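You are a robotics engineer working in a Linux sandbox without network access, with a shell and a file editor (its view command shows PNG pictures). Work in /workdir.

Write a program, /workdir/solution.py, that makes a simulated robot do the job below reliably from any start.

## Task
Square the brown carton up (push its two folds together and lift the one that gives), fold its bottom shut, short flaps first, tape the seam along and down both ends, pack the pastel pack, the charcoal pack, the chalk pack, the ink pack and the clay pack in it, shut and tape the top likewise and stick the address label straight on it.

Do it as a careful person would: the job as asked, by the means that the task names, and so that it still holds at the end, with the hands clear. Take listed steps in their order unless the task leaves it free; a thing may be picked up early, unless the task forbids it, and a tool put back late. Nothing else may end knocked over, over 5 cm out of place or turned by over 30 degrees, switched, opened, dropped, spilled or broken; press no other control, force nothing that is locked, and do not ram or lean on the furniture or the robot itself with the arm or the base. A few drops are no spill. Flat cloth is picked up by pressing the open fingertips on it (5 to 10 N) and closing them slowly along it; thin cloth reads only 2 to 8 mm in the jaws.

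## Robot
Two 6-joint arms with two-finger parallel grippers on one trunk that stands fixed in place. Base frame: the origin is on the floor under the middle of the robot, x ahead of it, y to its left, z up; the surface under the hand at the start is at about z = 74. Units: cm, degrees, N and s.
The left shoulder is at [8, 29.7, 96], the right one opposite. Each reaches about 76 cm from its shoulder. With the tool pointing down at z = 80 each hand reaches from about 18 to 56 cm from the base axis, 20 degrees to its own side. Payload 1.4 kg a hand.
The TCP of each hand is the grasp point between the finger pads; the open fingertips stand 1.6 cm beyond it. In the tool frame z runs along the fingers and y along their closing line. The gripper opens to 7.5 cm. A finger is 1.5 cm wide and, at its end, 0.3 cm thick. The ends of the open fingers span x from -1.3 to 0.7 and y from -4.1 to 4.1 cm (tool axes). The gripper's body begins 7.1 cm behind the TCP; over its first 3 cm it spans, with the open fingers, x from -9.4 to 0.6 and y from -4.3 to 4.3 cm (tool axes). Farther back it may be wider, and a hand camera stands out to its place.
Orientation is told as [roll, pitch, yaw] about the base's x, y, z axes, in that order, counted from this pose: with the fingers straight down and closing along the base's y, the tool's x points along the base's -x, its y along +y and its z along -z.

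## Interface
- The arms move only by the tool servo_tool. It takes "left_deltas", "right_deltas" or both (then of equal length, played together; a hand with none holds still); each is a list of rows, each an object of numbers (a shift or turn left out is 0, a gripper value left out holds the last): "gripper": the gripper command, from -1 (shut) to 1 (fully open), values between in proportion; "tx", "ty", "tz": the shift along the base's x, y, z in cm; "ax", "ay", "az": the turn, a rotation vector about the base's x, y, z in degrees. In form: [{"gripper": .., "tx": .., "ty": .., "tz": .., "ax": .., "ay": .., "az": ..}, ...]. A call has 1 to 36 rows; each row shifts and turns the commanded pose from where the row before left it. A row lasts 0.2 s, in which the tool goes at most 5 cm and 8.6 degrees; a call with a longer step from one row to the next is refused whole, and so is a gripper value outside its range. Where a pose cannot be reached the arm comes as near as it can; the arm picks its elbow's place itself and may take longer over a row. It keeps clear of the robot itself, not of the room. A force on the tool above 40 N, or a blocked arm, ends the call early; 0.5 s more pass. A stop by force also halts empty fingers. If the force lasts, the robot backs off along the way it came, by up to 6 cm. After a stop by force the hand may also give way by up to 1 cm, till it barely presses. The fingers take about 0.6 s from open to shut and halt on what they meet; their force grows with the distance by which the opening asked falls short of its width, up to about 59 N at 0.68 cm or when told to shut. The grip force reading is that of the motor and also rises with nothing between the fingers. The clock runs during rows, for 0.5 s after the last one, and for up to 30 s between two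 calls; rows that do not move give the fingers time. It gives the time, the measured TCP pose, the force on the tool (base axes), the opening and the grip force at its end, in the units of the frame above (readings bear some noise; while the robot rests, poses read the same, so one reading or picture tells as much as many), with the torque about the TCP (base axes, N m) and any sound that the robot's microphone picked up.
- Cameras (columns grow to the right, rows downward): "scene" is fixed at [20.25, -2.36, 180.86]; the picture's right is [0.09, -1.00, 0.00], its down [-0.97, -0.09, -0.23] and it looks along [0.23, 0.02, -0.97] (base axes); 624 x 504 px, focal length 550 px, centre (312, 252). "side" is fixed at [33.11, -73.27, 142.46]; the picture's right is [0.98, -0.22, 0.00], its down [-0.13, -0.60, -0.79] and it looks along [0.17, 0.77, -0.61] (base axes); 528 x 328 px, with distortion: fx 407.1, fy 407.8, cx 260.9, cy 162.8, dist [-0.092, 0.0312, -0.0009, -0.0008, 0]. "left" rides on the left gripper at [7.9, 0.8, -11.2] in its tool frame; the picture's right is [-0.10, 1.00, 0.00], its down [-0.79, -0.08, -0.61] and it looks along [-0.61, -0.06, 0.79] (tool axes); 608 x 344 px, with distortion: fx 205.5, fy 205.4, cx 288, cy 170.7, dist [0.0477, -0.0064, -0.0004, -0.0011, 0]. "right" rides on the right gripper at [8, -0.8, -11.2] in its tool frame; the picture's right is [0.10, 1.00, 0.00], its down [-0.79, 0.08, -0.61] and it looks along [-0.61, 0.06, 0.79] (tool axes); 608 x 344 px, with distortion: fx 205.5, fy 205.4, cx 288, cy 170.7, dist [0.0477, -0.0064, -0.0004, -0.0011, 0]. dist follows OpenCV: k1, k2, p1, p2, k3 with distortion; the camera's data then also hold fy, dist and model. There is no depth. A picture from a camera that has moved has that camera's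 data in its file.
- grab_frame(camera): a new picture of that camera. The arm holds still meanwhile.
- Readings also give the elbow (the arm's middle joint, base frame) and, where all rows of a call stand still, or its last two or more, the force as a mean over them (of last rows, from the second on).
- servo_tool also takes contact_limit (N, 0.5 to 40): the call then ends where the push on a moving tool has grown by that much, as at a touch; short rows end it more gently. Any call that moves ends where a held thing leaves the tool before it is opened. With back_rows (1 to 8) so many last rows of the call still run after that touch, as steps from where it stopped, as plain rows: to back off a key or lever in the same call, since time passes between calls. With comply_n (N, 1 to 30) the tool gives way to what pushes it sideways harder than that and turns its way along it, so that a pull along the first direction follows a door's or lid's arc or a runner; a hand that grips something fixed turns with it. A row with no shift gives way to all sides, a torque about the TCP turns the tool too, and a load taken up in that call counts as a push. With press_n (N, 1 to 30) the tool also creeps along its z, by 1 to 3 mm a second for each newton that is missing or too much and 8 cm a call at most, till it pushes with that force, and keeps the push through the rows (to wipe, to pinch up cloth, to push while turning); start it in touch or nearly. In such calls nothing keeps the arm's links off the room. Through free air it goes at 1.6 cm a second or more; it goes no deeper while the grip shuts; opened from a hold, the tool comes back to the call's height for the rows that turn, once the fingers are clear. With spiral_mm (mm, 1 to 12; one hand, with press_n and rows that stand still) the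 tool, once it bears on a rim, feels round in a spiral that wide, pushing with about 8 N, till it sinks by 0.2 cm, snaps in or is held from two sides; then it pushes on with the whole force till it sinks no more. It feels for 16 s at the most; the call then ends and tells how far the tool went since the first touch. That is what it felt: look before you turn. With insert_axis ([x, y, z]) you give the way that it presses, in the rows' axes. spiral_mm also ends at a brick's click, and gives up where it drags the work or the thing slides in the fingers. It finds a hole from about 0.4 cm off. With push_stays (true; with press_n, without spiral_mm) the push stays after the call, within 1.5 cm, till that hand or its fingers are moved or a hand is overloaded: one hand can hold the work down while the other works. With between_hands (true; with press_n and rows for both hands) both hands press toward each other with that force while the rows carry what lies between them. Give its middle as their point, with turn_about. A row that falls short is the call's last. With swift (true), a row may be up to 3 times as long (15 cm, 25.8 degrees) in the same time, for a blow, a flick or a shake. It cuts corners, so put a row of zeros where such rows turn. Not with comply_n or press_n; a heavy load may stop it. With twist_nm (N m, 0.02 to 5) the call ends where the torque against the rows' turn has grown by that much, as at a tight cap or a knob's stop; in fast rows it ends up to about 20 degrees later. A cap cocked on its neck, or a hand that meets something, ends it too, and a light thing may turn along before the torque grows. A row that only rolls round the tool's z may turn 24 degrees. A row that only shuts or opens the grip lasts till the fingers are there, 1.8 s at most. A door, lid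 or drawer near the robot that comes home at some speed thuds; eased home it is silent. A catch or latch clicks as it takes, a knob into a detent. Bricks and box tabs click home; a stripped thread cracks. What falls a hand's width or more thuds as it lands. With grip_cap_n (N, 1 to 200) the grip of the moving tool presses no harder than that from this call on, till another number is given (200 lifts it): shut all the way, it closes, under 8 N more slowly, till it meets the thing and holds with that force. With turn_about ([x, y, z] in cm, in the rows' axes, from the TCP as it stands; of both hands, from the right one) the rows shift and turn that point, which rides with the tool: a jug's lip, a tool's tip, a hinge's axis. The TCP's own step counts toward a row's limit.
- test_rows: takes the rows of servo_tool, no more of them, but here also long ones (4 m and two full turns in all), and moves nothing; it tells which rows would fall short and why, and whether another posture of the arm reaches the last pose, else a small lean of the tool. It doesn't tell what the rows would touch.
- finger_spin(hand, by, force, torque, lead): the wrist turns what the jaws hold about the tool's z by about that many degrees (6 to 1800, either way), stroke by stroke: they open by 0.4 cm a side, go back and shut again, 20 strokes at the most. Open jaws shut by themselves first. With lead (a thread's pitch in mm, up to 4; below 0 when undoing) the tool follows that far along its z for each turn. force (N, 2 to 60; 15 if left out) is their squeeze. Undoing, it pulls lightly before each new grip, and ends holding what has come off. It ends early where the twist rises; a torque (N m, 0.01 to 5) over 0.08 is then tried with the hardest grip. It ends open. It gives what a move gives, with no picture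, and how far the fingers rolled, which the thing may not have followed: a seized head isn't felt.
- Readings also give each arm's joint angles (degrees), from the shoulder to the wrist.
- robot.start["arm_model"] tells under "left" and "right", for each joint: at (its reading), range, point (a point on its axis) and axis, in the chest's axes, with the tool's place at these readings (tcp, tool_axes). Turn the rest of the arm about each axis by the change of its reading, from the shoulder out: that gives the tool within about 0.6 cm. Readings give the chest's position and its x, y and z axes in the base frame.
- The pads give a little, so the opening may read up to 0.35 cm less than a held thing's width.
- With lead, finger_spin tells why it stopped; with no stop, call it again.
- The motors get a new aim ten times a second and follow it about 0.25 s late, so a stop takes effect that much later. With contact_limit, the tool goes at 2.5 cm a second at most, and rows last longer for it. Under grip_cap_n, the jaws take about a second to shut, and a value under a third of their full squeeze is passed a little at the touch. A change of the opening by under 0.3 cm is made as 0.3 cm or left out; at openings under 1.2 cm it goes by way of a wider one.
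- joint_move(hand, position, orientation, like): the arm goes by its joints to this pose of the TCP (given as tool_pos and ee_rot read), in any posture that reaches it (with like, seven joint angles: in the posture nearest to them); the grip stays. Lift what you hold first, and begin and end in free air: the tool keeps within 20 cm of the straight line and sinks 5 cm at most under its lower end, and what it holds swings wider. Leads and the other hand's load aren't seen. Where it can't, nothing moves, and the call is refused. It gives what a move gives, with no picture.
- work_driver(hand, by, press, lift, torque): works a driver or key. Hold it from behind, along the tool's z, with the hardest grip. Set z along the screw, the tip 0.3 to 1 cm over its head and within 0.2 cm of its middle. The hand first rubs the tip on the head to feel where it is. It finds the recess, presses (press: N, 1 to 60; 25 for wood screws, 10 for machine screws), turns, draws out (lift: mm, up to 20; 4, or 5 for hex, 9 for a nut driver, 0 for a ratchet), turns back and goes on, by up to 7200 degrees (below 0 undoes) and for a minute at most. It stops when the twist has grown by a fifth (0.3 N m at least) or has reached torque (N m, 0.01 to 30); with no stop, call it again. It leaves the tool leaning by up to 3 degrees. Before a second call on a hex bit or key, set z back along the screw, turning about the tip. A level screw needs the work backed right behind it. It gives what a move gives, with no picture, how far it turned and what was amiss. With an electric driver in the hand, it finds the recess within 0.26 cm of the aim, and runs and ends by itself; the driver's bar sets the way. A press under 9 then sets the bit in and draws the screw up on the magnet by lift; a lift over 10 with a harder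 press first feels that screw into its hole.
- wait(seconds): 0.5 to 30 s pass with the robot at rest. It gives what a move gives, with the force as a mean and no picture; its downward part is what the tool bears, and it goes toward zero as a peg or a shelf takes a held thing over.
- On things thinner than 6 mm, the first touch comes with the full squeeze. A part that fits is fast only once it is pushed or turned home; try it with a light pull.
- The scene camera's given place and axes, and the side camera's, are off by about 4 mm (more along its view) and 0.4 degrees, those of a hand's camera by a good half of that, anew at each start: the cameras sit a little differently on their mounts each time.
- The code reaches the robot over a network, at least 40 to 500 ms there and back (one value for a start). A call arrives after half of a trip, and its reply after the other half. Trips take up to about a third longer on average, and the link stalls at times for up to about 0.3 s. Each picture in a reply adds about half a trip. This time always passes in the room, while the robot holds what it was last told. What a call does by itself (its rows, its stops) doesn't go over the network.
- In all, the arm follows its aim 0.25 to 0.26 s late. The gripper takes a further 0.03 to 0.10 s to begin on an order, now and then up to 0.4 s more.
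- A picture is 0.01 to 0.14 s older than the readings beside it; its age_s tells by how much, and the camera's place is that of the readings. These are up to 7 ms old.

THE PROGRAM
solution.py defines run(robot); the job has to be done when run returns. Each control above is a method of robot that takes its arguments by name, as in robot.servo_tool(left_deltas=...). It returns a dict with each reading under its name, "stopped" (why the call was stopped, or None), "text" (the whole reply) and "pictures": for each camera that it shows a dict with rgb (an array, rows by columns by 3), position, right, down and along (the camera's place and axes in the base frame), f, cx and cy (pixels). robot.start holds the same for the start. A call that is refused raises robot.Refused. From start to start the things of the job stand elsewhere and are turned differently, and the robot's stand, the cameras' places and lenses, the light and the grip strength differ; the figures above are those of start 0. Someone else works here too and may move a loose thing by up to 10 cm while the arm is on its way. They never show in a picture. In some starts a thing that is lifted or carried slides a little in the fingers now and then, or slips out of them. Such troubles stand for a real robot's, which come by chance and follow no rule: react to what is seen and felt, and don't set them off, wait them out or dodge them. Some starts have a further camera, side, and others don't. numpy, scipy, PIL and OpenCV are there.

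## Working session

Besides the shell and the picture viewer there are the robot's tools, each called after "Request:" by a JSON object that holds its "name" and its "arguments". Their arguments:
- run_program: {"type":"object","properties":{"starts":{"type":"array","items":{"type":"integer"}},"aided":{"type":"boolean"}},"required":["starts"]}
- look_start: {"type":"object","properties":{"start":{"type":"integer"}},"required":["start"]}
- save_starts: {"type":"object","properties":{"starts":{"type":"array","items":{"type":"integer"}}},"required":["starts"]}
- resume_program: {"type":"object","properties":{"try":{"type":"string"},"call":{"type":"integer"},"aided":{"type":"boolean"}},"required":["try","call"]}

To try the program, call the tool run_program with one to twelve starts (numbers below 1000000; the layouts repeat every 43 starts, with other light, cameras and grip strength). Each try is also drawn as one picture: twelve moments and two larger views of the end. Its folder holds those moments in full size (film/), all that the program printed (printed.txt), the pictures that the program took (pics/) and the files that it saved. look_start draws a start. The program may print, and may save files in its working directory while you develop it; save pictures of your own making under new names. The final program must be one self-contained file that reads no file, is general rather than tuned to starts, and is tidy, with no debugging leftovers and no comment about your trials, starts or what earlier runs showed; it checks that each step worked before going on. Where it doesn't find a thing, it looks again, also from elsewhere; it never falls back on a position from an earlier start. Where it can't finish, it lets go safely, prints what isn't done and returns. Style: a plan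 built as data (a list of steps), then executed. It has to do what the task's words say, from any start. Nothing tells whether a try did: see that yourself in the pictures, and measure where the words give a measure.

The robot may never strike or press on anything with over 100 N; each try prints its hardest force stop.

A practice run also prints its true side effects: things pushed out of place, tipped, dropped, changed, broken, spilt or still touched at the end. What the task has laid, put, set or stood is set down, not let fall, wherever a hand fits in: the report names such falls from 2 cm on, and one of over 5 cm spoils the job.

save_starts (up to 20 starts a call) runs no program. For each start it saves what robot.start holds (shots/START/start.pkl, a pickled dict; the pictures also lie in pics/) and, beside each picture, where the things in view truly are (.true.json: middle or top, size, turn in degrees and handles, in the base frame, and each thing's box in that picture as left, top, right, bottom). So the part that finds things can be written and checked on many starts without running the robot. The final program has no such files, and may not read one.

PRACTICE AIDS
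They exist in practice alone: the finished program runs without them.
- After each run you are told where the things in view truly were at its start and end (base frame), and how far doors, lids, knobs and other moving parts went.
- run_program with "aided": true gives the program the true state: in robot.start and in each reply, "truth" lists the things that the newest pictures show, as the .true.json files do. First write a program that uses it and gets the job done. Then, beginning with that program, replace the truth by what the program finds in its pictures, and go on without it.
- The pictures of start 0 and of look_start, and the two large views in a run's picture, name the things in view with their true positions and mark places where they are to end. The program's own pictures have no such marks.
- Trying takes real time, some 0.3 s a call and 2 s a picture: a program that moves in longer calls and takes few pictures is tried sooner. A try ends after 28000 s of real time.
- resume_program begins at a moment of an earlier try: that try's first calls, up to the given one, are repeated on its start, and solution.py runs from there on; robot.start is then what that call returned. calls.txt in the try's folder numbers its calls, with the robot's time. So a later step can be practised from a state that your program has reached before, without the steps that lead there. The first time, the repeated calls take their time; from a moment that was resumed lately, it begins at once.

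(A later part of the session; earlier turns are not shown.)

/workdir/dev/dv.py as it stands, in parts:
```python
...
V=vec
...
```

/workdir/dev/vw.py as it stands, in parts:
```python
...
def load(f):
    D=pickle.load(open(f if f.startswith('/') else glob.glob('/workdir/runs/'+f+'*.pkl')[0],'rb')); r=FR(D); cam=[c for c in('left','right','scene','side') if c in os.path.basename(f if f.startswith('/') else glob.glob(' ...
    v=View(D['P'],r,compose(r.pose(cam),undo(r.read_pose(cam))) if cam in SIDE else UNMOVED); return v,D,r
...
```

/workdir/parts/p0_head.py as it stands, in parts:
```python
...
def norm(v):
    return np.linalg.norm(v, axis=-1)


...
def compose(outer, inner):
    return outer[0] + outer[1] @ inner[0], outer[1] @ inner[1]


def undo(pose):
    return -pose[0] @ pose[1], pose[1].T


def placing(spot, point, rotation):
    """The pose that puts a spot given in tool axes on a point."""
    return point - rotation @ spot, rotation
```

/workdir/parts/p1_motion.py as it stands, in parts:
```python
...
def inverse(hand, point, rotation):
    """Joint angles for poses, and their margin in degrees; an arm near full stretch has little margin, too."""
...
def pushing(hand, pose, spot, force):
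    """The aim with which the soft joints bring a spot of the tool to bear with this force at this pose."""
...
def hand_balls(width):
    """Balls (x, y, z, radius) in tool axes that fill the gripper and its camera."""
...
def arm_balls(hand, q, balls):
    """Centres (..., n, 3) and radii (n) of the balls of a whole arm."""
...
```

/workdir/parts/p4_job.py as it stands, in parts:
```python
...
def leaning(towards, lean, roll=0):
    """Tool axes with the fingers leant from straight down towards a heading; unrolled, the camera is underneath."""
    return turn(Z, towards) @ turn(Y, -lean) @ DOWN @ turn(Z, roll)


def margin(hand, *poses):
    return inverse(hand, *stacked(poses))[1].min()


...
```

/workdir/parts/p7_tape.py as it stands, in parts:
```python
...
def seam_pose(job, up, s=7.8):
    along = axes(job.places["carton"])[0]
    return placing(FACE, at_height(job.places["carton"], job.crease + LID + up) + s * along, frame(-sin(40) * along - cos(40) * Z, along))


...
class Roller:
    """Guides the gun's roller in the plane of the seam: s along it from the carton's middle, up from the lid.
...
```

```bash
cd /workdir/dev; cat > rol3.py <<'E'
import re,glob,sys,numpy as np
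for f in sorted(sum([glob.glob('/workdir/runs/%s_*/log.txt'%r) for r in sys.argv[1:]],[])):
    o=None; snd=''
    for l in open(f):
        if 'heard' in l: snd+=('R' if 'rip' in l else '')+('SNAP' if 'snap' in l else '')
        m=re.search(r'roller \[([^\]]*)\] \[([^\]]*)\] (\S+) (\S+) \| true \[([^\]]*)\] F \[([^\]]*)\]',l)
        if o is not None and re.search(r'\] right \[',l) and last: print('      leg',l.split('right')[1].strip()); last=0
        if not m: continue
        g,a,t,F=[np.array(m[i].split(),float) for i in(1,2,5,6)]
        if g[0]==-17 and g[1]==-2.5: o=''
        if o is not None and len(g)>3 and g[2]>=68: o+='%s(%.1f %.1f %.0f f%.0f) '%(snd,t[0],t[1],t[3],-F[0]*-0.89-F[1]*0.45)
        elif o and g[2]==66: print(f.split('/')[3][:11].replace('start',''),o,snd); o='';last=1
        snd=''
E
python3 rol3.py 123 124 | sed 's/(-/(/g' | cut -c1-260; cat > t10.py <<'E'
from dv import *
g,_=pickle.load(open('/workdir/runs/124_start16/ck_11.pkl','rb')); g.errors={h:np.zeros(9) for h in SIDE}
for crease in (BOTTOM_UP,UPRIGHT):
  for place in ((40.5,0,153),(42,2,150),(43,2,157),(43,-2,150),(44,2,153)):
    g.crease=crease; g.places['carton']=V(*place); r=Roller(g)
    print(crease,place,[[int(margin('right',r.aim(-12.6,up,t,6,3))) for t in (70,74,78,82)] for up in (-6,-3,0,2)],[int(margin('right',r.aim(-17,-3,t))) for t in (70,74,78)])
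E
OMP_NUM_THREADS=1 python3 t10.py
```

```text
123_13 (12.8 -6.8 72 f12) (12.8 -6.1 72 f8) (12.8 -5.5 72 f6) R(12.5 -3.8 72 f4) (12.5 -2.5 71 f5) R(12.4 -1.2 71 f4) (11.6 0.8 72 f2) (9.1 1.2 75 f-0) R(9.3 1.2 70 f1)  R
      leg [41. 45. 50. 57. 61.  6.  5.  4.  5.]
123_13 (12.7 -6.7 72 f11) (12.6 -5.6 72 f9) RSNAP(12.4 -4.4 71 f6) R(12.5 -3.3 70 f5) R(12.4 -1.9 70 f5) (12.4 -0.8 70 f3) R(10.6 1.1 72 f-2) R(9.3 1.2 70 f1)  R
123_16 (13.0 -7.9 72 f12) (12.9 -7.1 72 f9) (12.8 -7.2 72 f7) (12.6 -5.8 72 f6) (12.5 -4.3 72 f6) R(12.3 -2.8 71 f5) (12.1 -1.5 71 f2) (11.8 0.6 71 f2) (8.9 1.2 74 f-0) R(9.3 1.2 69 f2)  
123_22 (13.0 -7.8 73 f12) (12.9 -7.2 72 f9) (12.8 -6.3 72 f6) (12.6 -5.2 72 f6) (12.4 -3.8 72 f5) (12.4 -2.2 72 f6) (13.2 -7.4 72 f11) (13.0 -6.8 71 f11) (12.8 -6.3 72 f7) (12.4 -4.8 72 f5) R(12.2 -3.4 72 f6) (12.5 -2.1 71 f4) R(12.3 -0.7 71 f2) (9.3 1.2 75 f2
      leg [34. 37. 43. 44.  2.  3.  4.  4.  5.]
123_22 (13.0 -7.1 72 f12) (12.7 -5.8 72 f8) (12.5 -4.9 71 f6) R(12.5 -3.7 71 f5) (12.5 -2.7 71 f5) R(12.6 -1.3 71 f3) (11.9 0.6 71 f1) (9.3 1.2 75 f0) R(9.4 1.2 70 f1)  R
      leg [50. 50. 46. 37. 34. 33. 42. 55. 54.]
123_4 (13.0 -6.8 71 f11) (12.9 -6.7 72 f8) (12.7 -5.9 72 f5) (12.4 -4.7 72 f5) R(12.5 -2.9 72 f5) R(12.4 -1.6 71 f6) (12.0 0.5 71 f3) (9.3 1.2 75 f-0) R(9.2 1.2 70 f0)  
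      leg [49. 49. 52. 60. 68. 68.  9.  7.  6.]
123_4 (13.0 -7.7 72 f13) (13.1 -7.7 72 f10) (13.0 -7.0 72 f5) (12.7 -5.8 72 f5) (12.4 -4.6 72 f5) R(12.3 -2.8 72 f5) R(12.4 -1.6 72 f7) (11.6 0.5 72 f2) (9.5 1.2 75 f-0) R(9.8 1.1 69 f1)  R
      leg [49. 47. 50. 59. 66. 66. 10.  8.  7.]
123_4 (13.1 -8.2 72 f12) (13.1 -8.2 72 f9) (13.1 -7.7 72 f5) (12.9 -6.6 72 f6) (12.6 -5.2 72 f6) (12.4 -3.7 72 f6) (12.4 -2.3 72 f5) (12.5 -1.1 72 f3) (13.0 -7.9 72 f11) (13.0 -7.9 72 f9) (12.9 -7.2 72 f6) (12.6 -6.1 72 f7) (12.4 -4.8 72 f6) R(12.4 -3.0 72 f5)
      leg [50. 48. 52. 61. 67. 66. 10.  9.  7.]
124_13 (13.0 -7.4 72 f11) (12.7 -6.5 72 f9) (12.8 -5.1 71 f6) (12.6 -4.5 71 f5) R(12.5 -3.0 71 f6) R(12.6 -1.7 70 f5) (11.9 0.6 70 f2) (9.5 1.2 74 f1) R(9.3 1.2 70 f2)  R
      leg [42. 47. 49. 60. 65.  6.  4.  3.  5.]
124_13 (13.0 -8.0 72 f11) (13.0 -7.3 71 f9) (12.7 -6.5 72 f6) RSNAP(12.5 -4.6 71 f5) R(12.6 -3.2 70 f5) (12.4 -2.0 70 f5) (12.3 -0.9 70 f3) (11.0 1.0 71 f2) (9.1 1.2 75 f0) R(9.4 1.2 70 f1)  R
      leg [50. 48. 42. 40. 39. 43. 45. 47. 49.]
124_16 (13.2 -8.3 72 f12) (13.1 -8.3 72 f9) (13.0 -7.6 72 f6) (12.7 -5.9 72 f6) (12.5 -4.8 72 f5) R(12.4 -3.2 72 f5) R(12.5 -1.9 71 f5) (12.4 -0.7 71 f3) (9.4 1.2 74 f1) R(9.1 1.1 70 f2)  R
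      leg [33. 30. 29. 34. 35. 38.  0.  2.  2.]
124_2 (13.4 -8.3 72 f13) (13.1 -7.3 72 f9) (12.9 -7.2 72 f6) (12.8 -6.0 72 f6) (12.7 -4.6 72 f5) R(12.3 -3.2 72 f6) (12.3 -1.5 71 f3) (11.9 0.6 72 f1) (9.3 1.2 74 f-0) RSNAP(9.8 1.2 69 f1)  R
      leg [ 2. 48. 61. 13. 12. 11.  8.  8.  8.]
124_2 (13.2 -7.9 72 f13) (13.0 -7.8 72 f8) (12.9 -6.7 72 f7) (12.6 -5.6 72 f5) (12.5 -4.1 72 f6) R(12.4 -2.4 72 f5) R(12.4 -1.1 71 f2) (11.8 0.8 71 f3) (9.1 1.2 75 f-0) R(9.7 1.2 69 f1)  R
124_3 (12.6 -6.2 72 f11) (12.6 -5.4 72 f9) (12.7 -5.2 71 f7) (12.3 -3.5 71 f6) (12.2 -2.4 72 f5) (12.5 -0.9 70 f3) (12.7 -6.0 72 f10) (12.5 -5.2 72 f8) (12.4 -4.8 72 f8) (12.3 -3.5 71 f5) (12.2 -2.1 71 f5) (12.3 -0.5 71 f2) (12.6 -6.0 72 f11) (12.4 -5.1 72 f9)
      leg [1. 0. 2. 4. 4. 5. 4. 2. 2.]
124_3 (12.8 -7.6 72 f11) (12.9 -7.6 72 f8) (12.7 -6.4 72 f6) (12.6 -5.5 72 f6) (12.4 -4.3 72 f5) (12.3 -2.7 72 f5) (12.3 -1.5 71 f6) (12.8 -7.5 73 f13) (12.8 -7.4 73 f10) (12.8 -6.7 72 f8) (12.6 -5.6 72 f6) (12.4 -4.3 72 f6) (12.3 -2.6 72 f6) (12.4 -1.5 71 f6)
      leg [2. 3. 3. 3. 1. 3. 4. 2. 1.]
124_7 (13.2 -7.7 72 f11) (13.0 -6.8 72 f8) (13.0 -6.1 71 f6) (12.7 -5.2 72 f6) (12.5 -3.9 71 f5) R(12.5 -2.2 71 f5) R(12.4 -0.9 71 f1) (11.3 1.0 72 f1) (9.6 1.1 69 f2)  R
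124_7 (13.1 -7.8 72 f11) (13.1 -7.0 71 f9) (13.0 -6.2 71 f6) (12.8 -5.3 71 f6) (12.3 -3.9 72 f5) R(12.4 -2.0 71 f5) (12.4 -1.0 71 f3) (11.4 0.9 72 f1) (8.7 1.1 75 f-1) (9.7 1.1 69 f1)  
124_7 (13.4 -9.1 72 f12) (13.3 -9.0 72 f10) (13.2 -8.2 72 f6) (13.2 -7.2 72 f6) (12.7 -5.9 73 f5) (12.8 -4.7 72 f5) R(12.6 -2.6 71 f7) (12.5 -1.6 71 f2) (12.0 0.6 71 f2) (9.2 1.1 75 f-2) (10.1 1.2 69 f2)  
124_8 (12.6 -5.8 73 f11) (12.5 -4.5 71 f9) R(12.5 -3.6 70 f6) (12.6 -2.8 70 f5) (12.5 -1.6 70 f3) (11.3 0.8 71 f1) (9.0 1.2 74 f-0) R(9.0 1.1 70 f1)  R
      leg [40. 43. 48. 33.  1.  4.  6.  5.  5.]
124_8 (12.9 -6.8 71 f12) (12.9 -6.3 71 f7) (12.6 -5.4 71 f6) (12.5 -4.5 71 f5) R(12.5 -2.7 70 f6) R(12.4 -1.4 70 f5) (11.7 0.6 71 f3) (9.3 1.1 74 f-0) R(9.2 1.1 70 f2)  R
      leg [49. 48. 50. 49. 47. 39. 50. 52. 53.]
91.3 (40.5, 0, 153) [[34, 30, 27, 23], [29, 26, 22, 19], [24, 21, 18, 14], [21, 17, 14, 11]] [24, 20, 16]
91.3 (42, 2, 150) [[31, 27, 24, 21], [26, 23, 20, 17], [21, 18, 15, 12], [18, 15, 12, 9]] [21, 18, 14]
91.3 (43, 2, 157) [[26, 22, 18, 14], [21, 18, 14, 10], [17, 13, 9, 6], [13, 10, 6, 3]] [15, 11, 7]
91.3 (43, -2, 150) [[32, 29, 25, 22], [27, 24, 21, 17], [23, 19, 16, 13], [19, 16, 13, 9]] [22, 18, 14]
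91.3 (44, 2, 153) [[26, 22, 19, 15], [21, 18, 14, 11], [17, 13, 10, 7], [13, 10, 7, 4]] [16, 12, 8]
83.9 (40.5, 0, 153) [[43, 40, 36, 33], [40, 36, 33, 29], [36, 32, 29, 25], [33, 29, 26, 23]] [34, 30, 26]
83.9 (42, 2, 150) [[40, 37, 33, 30], [36, 33, 30, 27], [32, 29, 26, 23], [30, 27, 23, 20]] [31, 27, 24]
83.9 (43, 2, 157) [[34, 31, 27, 23], [31, 27, 24, 20], [27, 24, 20, 16], [25, 21, 17, 14]] [24, 20, 16]
83.9 (43, -2, 150) [[42, 38, 34, 31], [38, 34, 31, 27], [34, 31, 27, 23], [31, 28, 24, 21]] [32, 28, 24]
83.9 (44, 2, 153) [[34, 31, 27, 24], [31, 28, 24, 21], [27, 24, 20, 17], [25, 21, 18, 14]] [25, 21, 17]
```

```bash
cd /workdir/dev; cat > t11.py <<'E'
from dv import *
g,_=pickle.load(open('/workdir/runs/124_start7/ck_11.pkl','rb')); g.errors={h:np.zeros(9) for h in SIDE}
def gap(L,R,w):
    a,ra=arm_balls('left',inverse('left',*L)[0],hand_balls(w)); b,rb=arm_balls('right',inverse('right',*R)[0],hand_balls(2.2))
    d=norm(a[:,None]-b[None])-ra[:,None]-rb[None]; i,j=np.unravel_index(d.argmin(),d.shape)
    gb=compose(R,undo(REVERSED)); gc=gb[0]+GUN_BALLS[:,:3]@gb[1].T; e=(norm(a[:,None]-gc[None])-ra[:,None]-GUN_BALLS[None,:,3]).min()
    return '%.1f(%d,%d)g%.0f'%(d.min(),i,j,e)
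for crease in (BOTTOM_UP,UPRIGHT):
  for place in ((40.5,0,153),(42,2,148),(43,0,160)):
    g.crease=crease; g.places['carton']=V(*place); r=Roller(g); r.aside=2.5
    for s,t in ((-4.5,66),(-4.5,70),(-5.5,68)):
        R=r.aim(s,1.2,t,0.5,-5)
        print(crease,place,s,t,[gap(L,R,5) for L in (pushing('left',seam_pose(g,0),FACE,-17*Z),seam_pose(g,0.3),seam_pose(g,3,10),seam_pose(g,4,15),seam_pose(g,0.3,10))])
print('anchor')
for crease in (BOTTOM_UP,UPRIGHT):
  for place in ((40.5,0,153),(42,2,148),(43,0,160)):
    g.crease=crease; g.places['carton']=V(*place); r=Roller(g); r.aside=1.5
    for head,lean,roll,w in ((268,62,-60,0),(268,62,0,4),(268,40,0,4),(255,50,0,4),(268,72,-90,0),(268,50,-30,4),(280,62,0,4)):
        P=placing(TIP,on(g.places['carton'],(-3,-4.2,0.4),crease+LID),leaning(head,lean,roll))
        print(crease,place,head,lean,roll,int(margin('left',P,pushing('left',P,TIP,-18*Z))),[gap(P,r.aim(s,1.2,t,0.5,-5),w) for s,t in ((6,48),(7,38),(12,38))])
    if crease==UPRIGHT: break
E
OMP_NUM_THREADS=1 python3 t11.py | tr -d "'" | cut -c1-150
```

```text
91.3 (40.5, 0, 153) -4.5 66 [5.9(6,26)g8, 1.6(6,29)g5, 2.5(6,32)g6, 7.2(6,32)g11, 3.6(6,29)g7]
91.3 (40.5, 0, 153) -4.5 70 [7.5(6,26)g9, 3.5(6,29)g6, 4.6(6,32)g8, 9.3(6,32)g12, 5.5(6,29)g8]
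91.3 (40.5, 0, 153) -5.5 68 [7.4(6,26)g10, 3.4(6,29)g7, 4.5(6,32)g8, 9.2(6,32)g13, 5.5(6,29)g9]
91.3 (42, 2, 148) -4.5 66 [6.1(6,26)g8, 1.7(6,29)g5, 2.3(6,32)g6, 6.9(6,32)g11, 3.6(6,29)g7]
91.3 (42, 2, 148) -4.5 70 [7.6(6,26)g9, 3.4(6,29)g6, 4.4(6,32)g8, 9.0(6,32)g12, 5.4(6,29)g8]
91.3 (42, 2, 148) -5.5 68 [7.5(6,26)g10, 3.4(6,29)g7, 4.3(6,32)g8, 8.9(6,32)g13, 5.4(6,29)g9]
91.3 (43, 0, 160) -4.5 66 [6.0(6,26)g8, 1.7(6,29)g5, 2.8(6,32)g6, 7.5(6,32)g11, 3.7(6,29)g7]
91.3 (43, 0, 160) -4.5 70 [7.5(6,26)g10, 3.5(6,29)g6, 4.9(6,32)g8, 9.3(30,26)g12, 5.6(6,29)g8]
91.3 (43, 0, 160) -5.5 68 [7.5(6,26)g10, 3.5(6,29)g6, 4.7(6,32)g8, 9.4(30,26)g12, 5.6(6,29)g9]
83.9 (40.5, 0, 153) -4.5 66 [6.3(6,26)g9, 1.6(6,29)g5, 2.5(6,32)g6, 7.1(6,32)g11, 3.6(6,29)g7]
83.9 (40.5, 0, 153) -4.5 70 [7.9(6,26)g10, 3.4(6,29)g6, 4.5(6,32)g8, 9.2(6,32)g12, 5.4(6,29)g8]
83.9 (40.5, 0, 153) -5.5 68 [7.8(6,26)g10, 3.4(6,29)g7, 4.4(6,32)g8, 9.1(6,32)g12, 5.4(6,29)g9]
83.9 (42, 2, 148) -4.5 66 [6.5(6,26)g8, 1.7(6,29)g5, 2.3(6,32)g6, 6.9(6,32)g10, 3.6(6,29)g7]
83.9 (42, 2, 148) -4.5 70 [8.0(6,26)g10, 3.5(6,29)g6, 4.3(6,32)g8, 8.9(6,32)g12, 5.4(6,29)g8]
83.9 (42, 2, 148) -5.5 68 [8.0(6,26)g10, 3.4(6,29)g7, 4.2(6,32)g8, 8.9(6,32)g12, 5.4(6,29)g9]
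83.9 (43, 0, 160) -4.5 66 [6.3(6,26)g9, 1.6(6,29)g5, 2.6(6,32)g6, 7.4(6,32)g11, 3.6(6,29)g7]
83.9 (43, 0, 160) -4.5 70 [7.9(6,26)g10, 3.4(6,29)g6, 4.7(6,32)g8, 9.2(30,26)g12, 5.5(6,29)g8]
83.9 (43, 0, 160) -5.5 68 [7.8(6,26)g10, 3.4(6,29)g6, 4.6(6,32)g8, 9.3(30,26)g12, 5.5(6,29)g9]
anchor
91.3 (40.5, 0, 153) 268 62 -60 22 [9.5(0,23)g6, 9.1(0,22)g7, 7.2(7,13)g7]
91.3 (40.5, 0, 153) 268 62 0 29 [9.4(2,12)g3, 9.4(0,22)g5, 7.3(7,17)g6]
91.3 (40.5, 0, 153) 268 40 0 17 [6.8(1,22)g2, 6.9(0,22)g5, 6.0(7,17)g5]
91.3 (40.5, 0, 153) 255 50 0 12 [7.5(0,23)g3, 7.2(0,22)g6, 6.1(7,13)g6]
91.3 (40.5, 0, 153) 268 72 -90 19 [10.2(0,23)g5, 9.9(0,16)g5, 7.5(7,13)g7]
91.3 (40.5, 0, 153) 268 50 -30 18 [8.4(0,23)g4, 7.9(0,22)g6, 6.6(7,17)g6]
91.3 (40.5, 0, 153) 280 62 0 38 [7.9(3,8)g1, 8.6(3,8)g4, 7.5(7,23)g6]
91.3 (42, 2, 148) 268 62 -60 18 [5.8(0,23)g4, 5.2(0,22)g3, 3.3(7,17)g3]
91.3 (42, 2, 148) 268 62 0 25 [6.3(1,22)g2, 5.7(0,22)g4, 3.2(7,23)g3]
91.3 (42, 2, 148) 268 40 0 14 [3.6(1,22)g2, 3.1(0,22)g1, 2.2(7,23)g2]
91.3 (42, 2, 148) 255 50 0 9 [3.7(0,23)g2, 3.4(0,22)g2, 2.4(7,17)g2]
91.3 (42, 2, 148) 268 72 -90 18 [6.6(0,23)g4, 6.2(0,22)g4, 3.9(7,17)g4]
91.3 (42, 2, 148) 268 50 -30 15 [4.7(0,23)g2, 4.0(0,22)g2, 2.7(7,17)g2]
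91.3 (42, 2, 148) 280 62 0 36 [5.8(3,12)g1, 5.7(1,22)g3, 3.3(7,23)g3]
91.3 (43, 0, 160) 268 62 -60 16 [11.9(1,12)g7, 11.5(0,16)g9, 10.4(7,13)g10]
91.3 (43, 0, 160) 268 62 0 24 [11.4(2,12)g4, 11.7(0,22)g6, 10.7(7,17)g10]
91.3 (43, 0, 160) 268 40 0 13 [8.9(1,22)g3, 9.1(0,22)g5, 8.8(0,16)g8]
91.3 (43, 0, 160) 255 50 0 7 [9.5(1,12)g4, 9.2(0,16)g6, 8.8(0,8)g9]
91.3 (43, 0, 160) 268 72 -90 18 [12.6(1,8)g7, 12.2(0,12)g7, 10.8(7,13)g9]
91.3 (43, 0, 160) 268 50 -30 13 [10.4(1,16)g5, 10.2(0,22)g7, 9.8(7,13)g9]
91.3 (43, 0, 160) 280 62 0 35 [10.0(3,8)g3, 11.0(3,8)g5, 11.2(7,17)g9]
83.9 (40.5, 0, 153) 268 62 -60 26 [11.1(0,22)g6, 9.3(7,23)g7, 8.0(7,17)g6]
83.9 (40.5, 0, 153) 268 62 0 30 [10.6(3,8)g3, 9.6(7,23)g5, 7.8(7,23)g5]
83.9 (40.5, 0, 153) 268 40 0 24 [8.7(1,22)g2, 8.4(7,23)g5, 6.5(7,22)g4]
83.9 (40.5, 0, 153) 255 50 0 18 [9.4(0,22)g3, 8.3(7,23)g6, 7.0(7,22)g5]
83.9 (40.5, 0, 153) 268 72 -90 19 [11.5(0,22)g6, 9.6(7,23)g5, 8.3(7,17)g7]
83.9 (40.5, 0, 153) 268 50 -30 24 [10.0(1,22)g4, 8.8(7,23)g6, 7.2(7,22)g5]
83.9 (40.5, 0, 153) 280 62 0 38 [8.4(4,8)g2, 9.7(3,8)g4, 7.9(7,23)g5]
```

```bash
cd /workdir; cp -r parts parts_124; cat parts/p9*; grep -h "seek tube" runs/12[0-4]*/log.txt | sed -E 's/ +/ /g' | awk '{print $8,$NF,$(NF-1)}' | tr '\n' ';' | cut -c1-900; grep -h "gaps" runs/12[2-4]*/log.txt | sed -E 's/ +/ /g; s/\| c.*shear/sh/; s/^\[[0-9]+ t[0-9]+\] gaps//' | tr '\n' ';' | cut -c1-2200
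```

```text
# ---------------------------------------------------------------- the label

LABEL_YAW, LABEL_ASIDE = 80, 2.8


def label_pose(edge, yaw, depth, pitch, skew):
    """The pose that holds a label so deep from the middle of its near edge, with the hand skewed in the label's plane."""
    ahead = turn(Z, yaw) @ X
    rotation = frame(cos(pitch) * ahead - sin(pitch) * Z, -Z) @ turn(Z, 90) @ turn(Y, skew)
    return placing(0.8 * Z, edge + (depth - 0.8) * ahead, rotation)


def feeder_pose(place, depth, skew):
    return label_pose(on(place, (-LABEL[0] / 2, 0, 0), LABEL_Z), place[2], depth, 28, skew)


def choose_skew(job):
    """The hand's skew that leaves the arm the most room, at the feeder and over the carton."""
    def mark(skew):
        joints, gap = job.room("right", [feeder_pose(job.places["label"], depth, skew) for depth in (-2, 1.7)], 4.5, ("feeder",))
        over_lid = label_pose(on(job.places["carton"], (-LABEL[0] / 2, 0, 2), UPRIGHT), LABEL_YAW, 1.7, 30, skew)
        return min(joints, margin("right", over_lid), 12) + 3 * min(gap, 2) - 0.1 * abs(skew)

    return max(range(-35, 36, 5), key=mark)


def take_label(job):
    """Draws the label off its feeder by the end that stands over."""
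    steer(job, LABEL_YAW, 1.8)
    job.find("label")
    for _ in range(3):
        place, job.skew = job.places["label"], choose_skew(job)
        before, at = (feeder_pose(place, depth, job.skew) for depth in (-2, 1.7))
        job.travel("right", before, width=4.5, hold=1)
        if not job.moved("label"):
            break
    job.settle("right", before[0])
    job.shift("right", at[0] - before[0], speed=1, hold=1)
    job.settle("right", at[0])
    job.grip("right", 0, grip_cap_n=200)
    job.hold("right", "label", np.array([(x, 0, z, 1.5) for x in (-2.5, 2.5) for z in (3, 7, 10)]))
    job.line("right", shifted(at, 9 * (Z - axes(place)[0])), speed=1, hold=1)
    dbg(job, "label taken", job.skew, job.width("right"), "label")


def over_label(place, s, up, b=0):
    return placing(TIP, on(place, (s, b, up), UPRIGHT + LID), leaning(-60, 40))


def dab(job, place, s, b=0):
    """Presses a spot of the label with the left hand's fingertips."""
    pose = over_label(place, s, 0, b)
    job.line("left", over_label(place, s, 1.8, b), speed=1.5)
    job.line("left", pose, pushing("left", pose, TIP, -8 * Z), speed=1, hold=3)


def lay_label(job):
    """Lays the label along the lid, pins its free end and draws the right hand's fingers from under the other."""
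    def held(s, up):
        return label_pose(on(place, (s, 0, up + 0.3), UPRIGHT + LID), place[2], 1.7, 30, job.skew)

    job.find("carton")
    for _ in range(3):
        carton = job.places["carton"]
        place = vec(*on(carton, (0, LABEL_ASIDE, 0))[:2], carton[2])
        job.travel("right", held(-3.5, 10), hold=1)
        if not job.moved("carton"):
            break
    job.settle("right", held(-3.5, 10)[0])
    job.line("right", held(-3.5, 6.5), held(-5.2, 3.5), held(-5.7, 1.2), speed=1, hold=1)
    job.settle("right", held(-5.7, 1.2)[0], 0.3, 1)
    job.hold("right", None)
    view = job.view()
    seen = find_label(view, UPRIGHT + LID + 0.6, place)
    dbg(job, "label down", seen, place, "label")
    if seen is None and find_label(view, LABEL_Z, job.places["label"]) is not None:
        raise Failed("the label stayed on its feeder", back=1)
    if seen is not None and 4 < abs(wrap(seen[2] - place[2], 180)) < 25:
        place[2] -= wrap(seen[2] - place[2], 180)
        job.line("right", held(-5.7, 1.2), speed=1, spin=2, hold=1)
    job.travel("left", over_label(place, 4, 4), width=0, hold=1)
    dab(job, place, 4)
    job.line("right", held(-5.7, 1.8), width=1.6, hold=3)
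    job.line("right", held(-8.5, 2.2), speed=0.6)
    job.line("right", held(-12.5, 3), held(-16, 6), speed=1.5)
    job.line("left", over_label(place, 4, 0), over_label(place, 4, 6))


def find_laid_label(job):
    job.park(*SIDE)
    carton = job.find("carton")
    for view in job.views("carton"):
        place = find_label(view, UPRIGHT + LID, carton)
        dbg(job, "label seen", place, carton, "label")
        if place is not None:
            return vec(place[0], place[1], carton[2] + wrap(place[2] - carton[2], 180))
    raise Failed("the label is not to be seen on the lid")


def press_label(job):
    """Presses the label down all over, from its pinned end on, and looks whether it lies straight."""
    place = find_laid_label(job)
    job.travel("left", over_label(place, 2.5, 4), width=0, hold=1)
    for s, b in ((2.2, 0), (0, 0), (-2.2, 0), (-4.5, 0), (-4.5, 2.4), (0, 2.4), (4.5, 2.4), (4.5, -2.4), (0, -2.4), (-4.5, -2.4)):
        dab(job, place, s, b)
        job.line("left", over_label(place, s, 1.8, b))
    job.shift("left", 6 * Z)
    if abs(find_laid_label(job)[2] - job.places["carton"][2]) > 8:
        raise Failed("the label is askew")


# ---------------------------------------------------------------- the plan

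PLAN = [
    ("look round", survey),
    *[(f"learn where the {hand} hand is", calibrate, hand) for hand in SIDE],
    ("clear the work place", clear_work_place),
    ("lay the gun ready", turn_gun),
    ("make room at the carton's left fold", clear_left_fold),
    ("square the carton up", square),
    ("stand it bottom up", stand_up),
    *[(f"fold the bottom's {name} short flap", fold_short, name) for name in ("right", "left")],
    *[(f"fold the bottom's {name} long flap", fold_long, name) for name in ("far", "near")],
    ("tape the bottom", tape),
    ("check the bottom's tape", check_tape, 90),
    ("turn it over", turn_over),
    *[(f"pack the {name} pack", pack, name) for name in PACKS],
    *[(f"fold the top's {name} short flap", fold_short, name) for name in ("right", "left")],
    *[(f"fold the top's {name} long flap", fold_long, name) for name in ("far", "near")],
    ("tape the top", tape),
    ("check the top's tape", check_tape, LABEL_YAW),
    ("take the label", take_label),
    ("lay the label on", lay_label),
    ("press the label down", press_label),
    ("put the gun back", return_gun),
]


def let_go(job):
    """Eases every push, puts down what the hands carry, and draws them back."""
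    job.follow({hand: [job.pose(hand)] for hand in SIDE}, speed=1.5, may_stop=True)
    job.anchors.clear()
    for hand in SIDE:
        if job.width(hand) < 1 and job.held[hand] != "label":
            job.hold(hand, None)
        if job.width(hand) > 0.1 and not job.held[hand]:
            job.grip(hand, min(job.width(hand) + 2, OPEN))
        if norm(job.aim[hand][0] - PARKED[hand][0]) > 3:
            job.line(hand, backed(job.aim[hand], 3), shifted(backed(job.aim[hand], 4), 5 * Z), speed=2, may_stop=True)
    if job.held["right"] == "gun":
        put_gun(job, job.places["gun rest"])
    if job.held["left"]:
        put_pack_back(job)
    job.park(*SIDE)


def attempt(job, words, step, *arguments):
    """Runs a step. Where it goes wrong, it tells the trouble."""
    try:
        step(job, *arguments)
    except Exception as trouble:
        dbg(job, "trouble")
        print(f"Could not {words}: {trouble}")
        return trouble
    return None


def execute(job, number=0):
    """Goes through the plan, with three tries for each step. Tells what is not done."""
    tries, undone = [0] * len(PLAN), []
    while number < len(PLAN):
        dbg(job, "step", number)
        trouble = attempt(job, *PLAN[number])
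        if trouble is None:
            dbg(job, "done", number)
            number += 1
            continue
        for _ in range(2):
            if attempt(job, "let go", let_go) is None:
                break
        tries[number] += 1
        if tries[number] < 3:
            number -= getattr(trouble, "back", 0)
        else:
            last = number + 1 if PLAN[number][1] in (check_tape, return_gun) else len(PLAN) - ("gun home" in job.places)
            undone += [words for words, *_ in PLAN[number:last]]
            number = last
    return undone


def run(robot):
    undone = execute(Job(robot))
    print("Not done: " + "; ".join(undone) if undone else "The carton is packed, taped and labelled.")
89.8] 92 shear;90. 92 shear;84.2 108 shear;87.3 108 shear;87.2 108 shear;87.7] 92 shear;86.4] 92 shear;88. 92 shear;87.7] 92 shear;96.5 92 shear;96.4 92 shear;88.6] 92 shear;87.4] 92 shear;87.7] 92 shear;87.2] 92 shear;91.5] 92 shear;91.5] 92 shear;89.7] 92 shear;90.3] 92 shear;90.2] 92 shear;89.7] 92 shear;89.8] 92 shear;89.1] 92 shear;88.3] 92 shear;86.7] 92 shear;89.1] 92 shear;88.5] 92 shear;115.4 45 shear;114.7 45 shear;115.5 42 shear;115.4 40 shear;91.2 27 shear;91.1 27 shear;91.1 27 shear;91. 27 shear;87.5] 92 shear;86.7] 92 shear;88.6] 92 shear;90. 92 shear;
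 17 [36.9 37. 36.9 36.7 35.4] sh 32 ; 11 [36.6 35.8 35.6] sh 35 ; 8 [32.3 26.8] sh 2 ; 8 [31.8 25.7] sh 2 ; 8 [31.3 24.6] sh 2 ; 17 [36.6 36.7 36.5 35.8 35. ] sh 31 ; 8 [40. 37.5] sh 34 ; 17 [36.8 37.1 37. 36.9 35.5] sh 32 ; 14 [36.7 36. 35.8 35.6] sh 35 ; 17 [36.8 37. 36.8 36.7 35.3] sh 32 ; 11 [36.7 35.8 35.6] sh 34 ; 8 [31.6 27.7] sh 114 ; 8 [32.8 28.3] sh 89 ; 8 [31.6 26.6] sh 90 ; 8 [32.5 27.1] sh 77 ; 8 [32.7 28.3] sh 68 ; 8 [37.3 35.7] sh 52 ; 11 [36.9 35.9 35.7] sh 41 ; 17 [37.3 37.7 37.5 37.4 36. ] sh 33 ; 14 [37.1 36.5 36.3 36.1] sh 36 ; 20 [37.2 37.4 37.4 37.2 37. 35.8] sh 32 ; 14 [37.1 36.4 36.2 36. ] sh 34 ; 17 [37.3 37.3 37.2 37.1 35.8] sh 32 ; 8 [37.1 36.1] sh 35 ; 17 [36.5 36.6 36.5 36.3 35.1] sh 31 ; 14 [36.2 35.5 35.3 35. ] sh 36 ; 17 [36.7 37. 36.9 36.8 35.4] sh 33 ; 17 [36.5 35.9 35.8 35.6 35.5] sh 34 ; 17 [37.1 37.4 37.3 37.2 35.9] sh 31 ; 17 [36.9 36.3 36.2 36. 35.9] sh 35 ; 17 [36.9 37.1 37. 36.8 35.6] sh 31 ; 11 [36.7 35.9 35.7] sh 34 ; 14 [36.8 36.8 36.6 35.5] sh 30 ; 14 [36.7 36. 35.7 35.4] sh 32 ; 17 [36.9 37.2 37. 36.9 35.5] sh 33 ; 11 [36.6 35.8 35.6] sh 37 ; 17 [37.3 37.6 37.5 37.3 35.9] sh 33 ; 14 [37.1 36.3 36.1 36. ] sh 36 ; 17 [37.2 37.5 37.4 37.3 36.1] sh 30 ; 17 [37.1 36.5 36.3 36.2 36. ] sh 34 ; 17 [37.3 37.3 37.2 37.1 35.8] sh 32 ; 8 [40.7 38.2] sh 30 ; 17 [36.6 36.8 36.7 36.4 35.3] sh 32 ; 17 [36.3 35.7 35.5 35.3 35.1] sh 35 ; 17 [37.1 37.4 37.3 37.2 35.9] sh 31 ; 20 [37. 36.4 36.2 36.1 36. 35.9] sh 34 ;
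```

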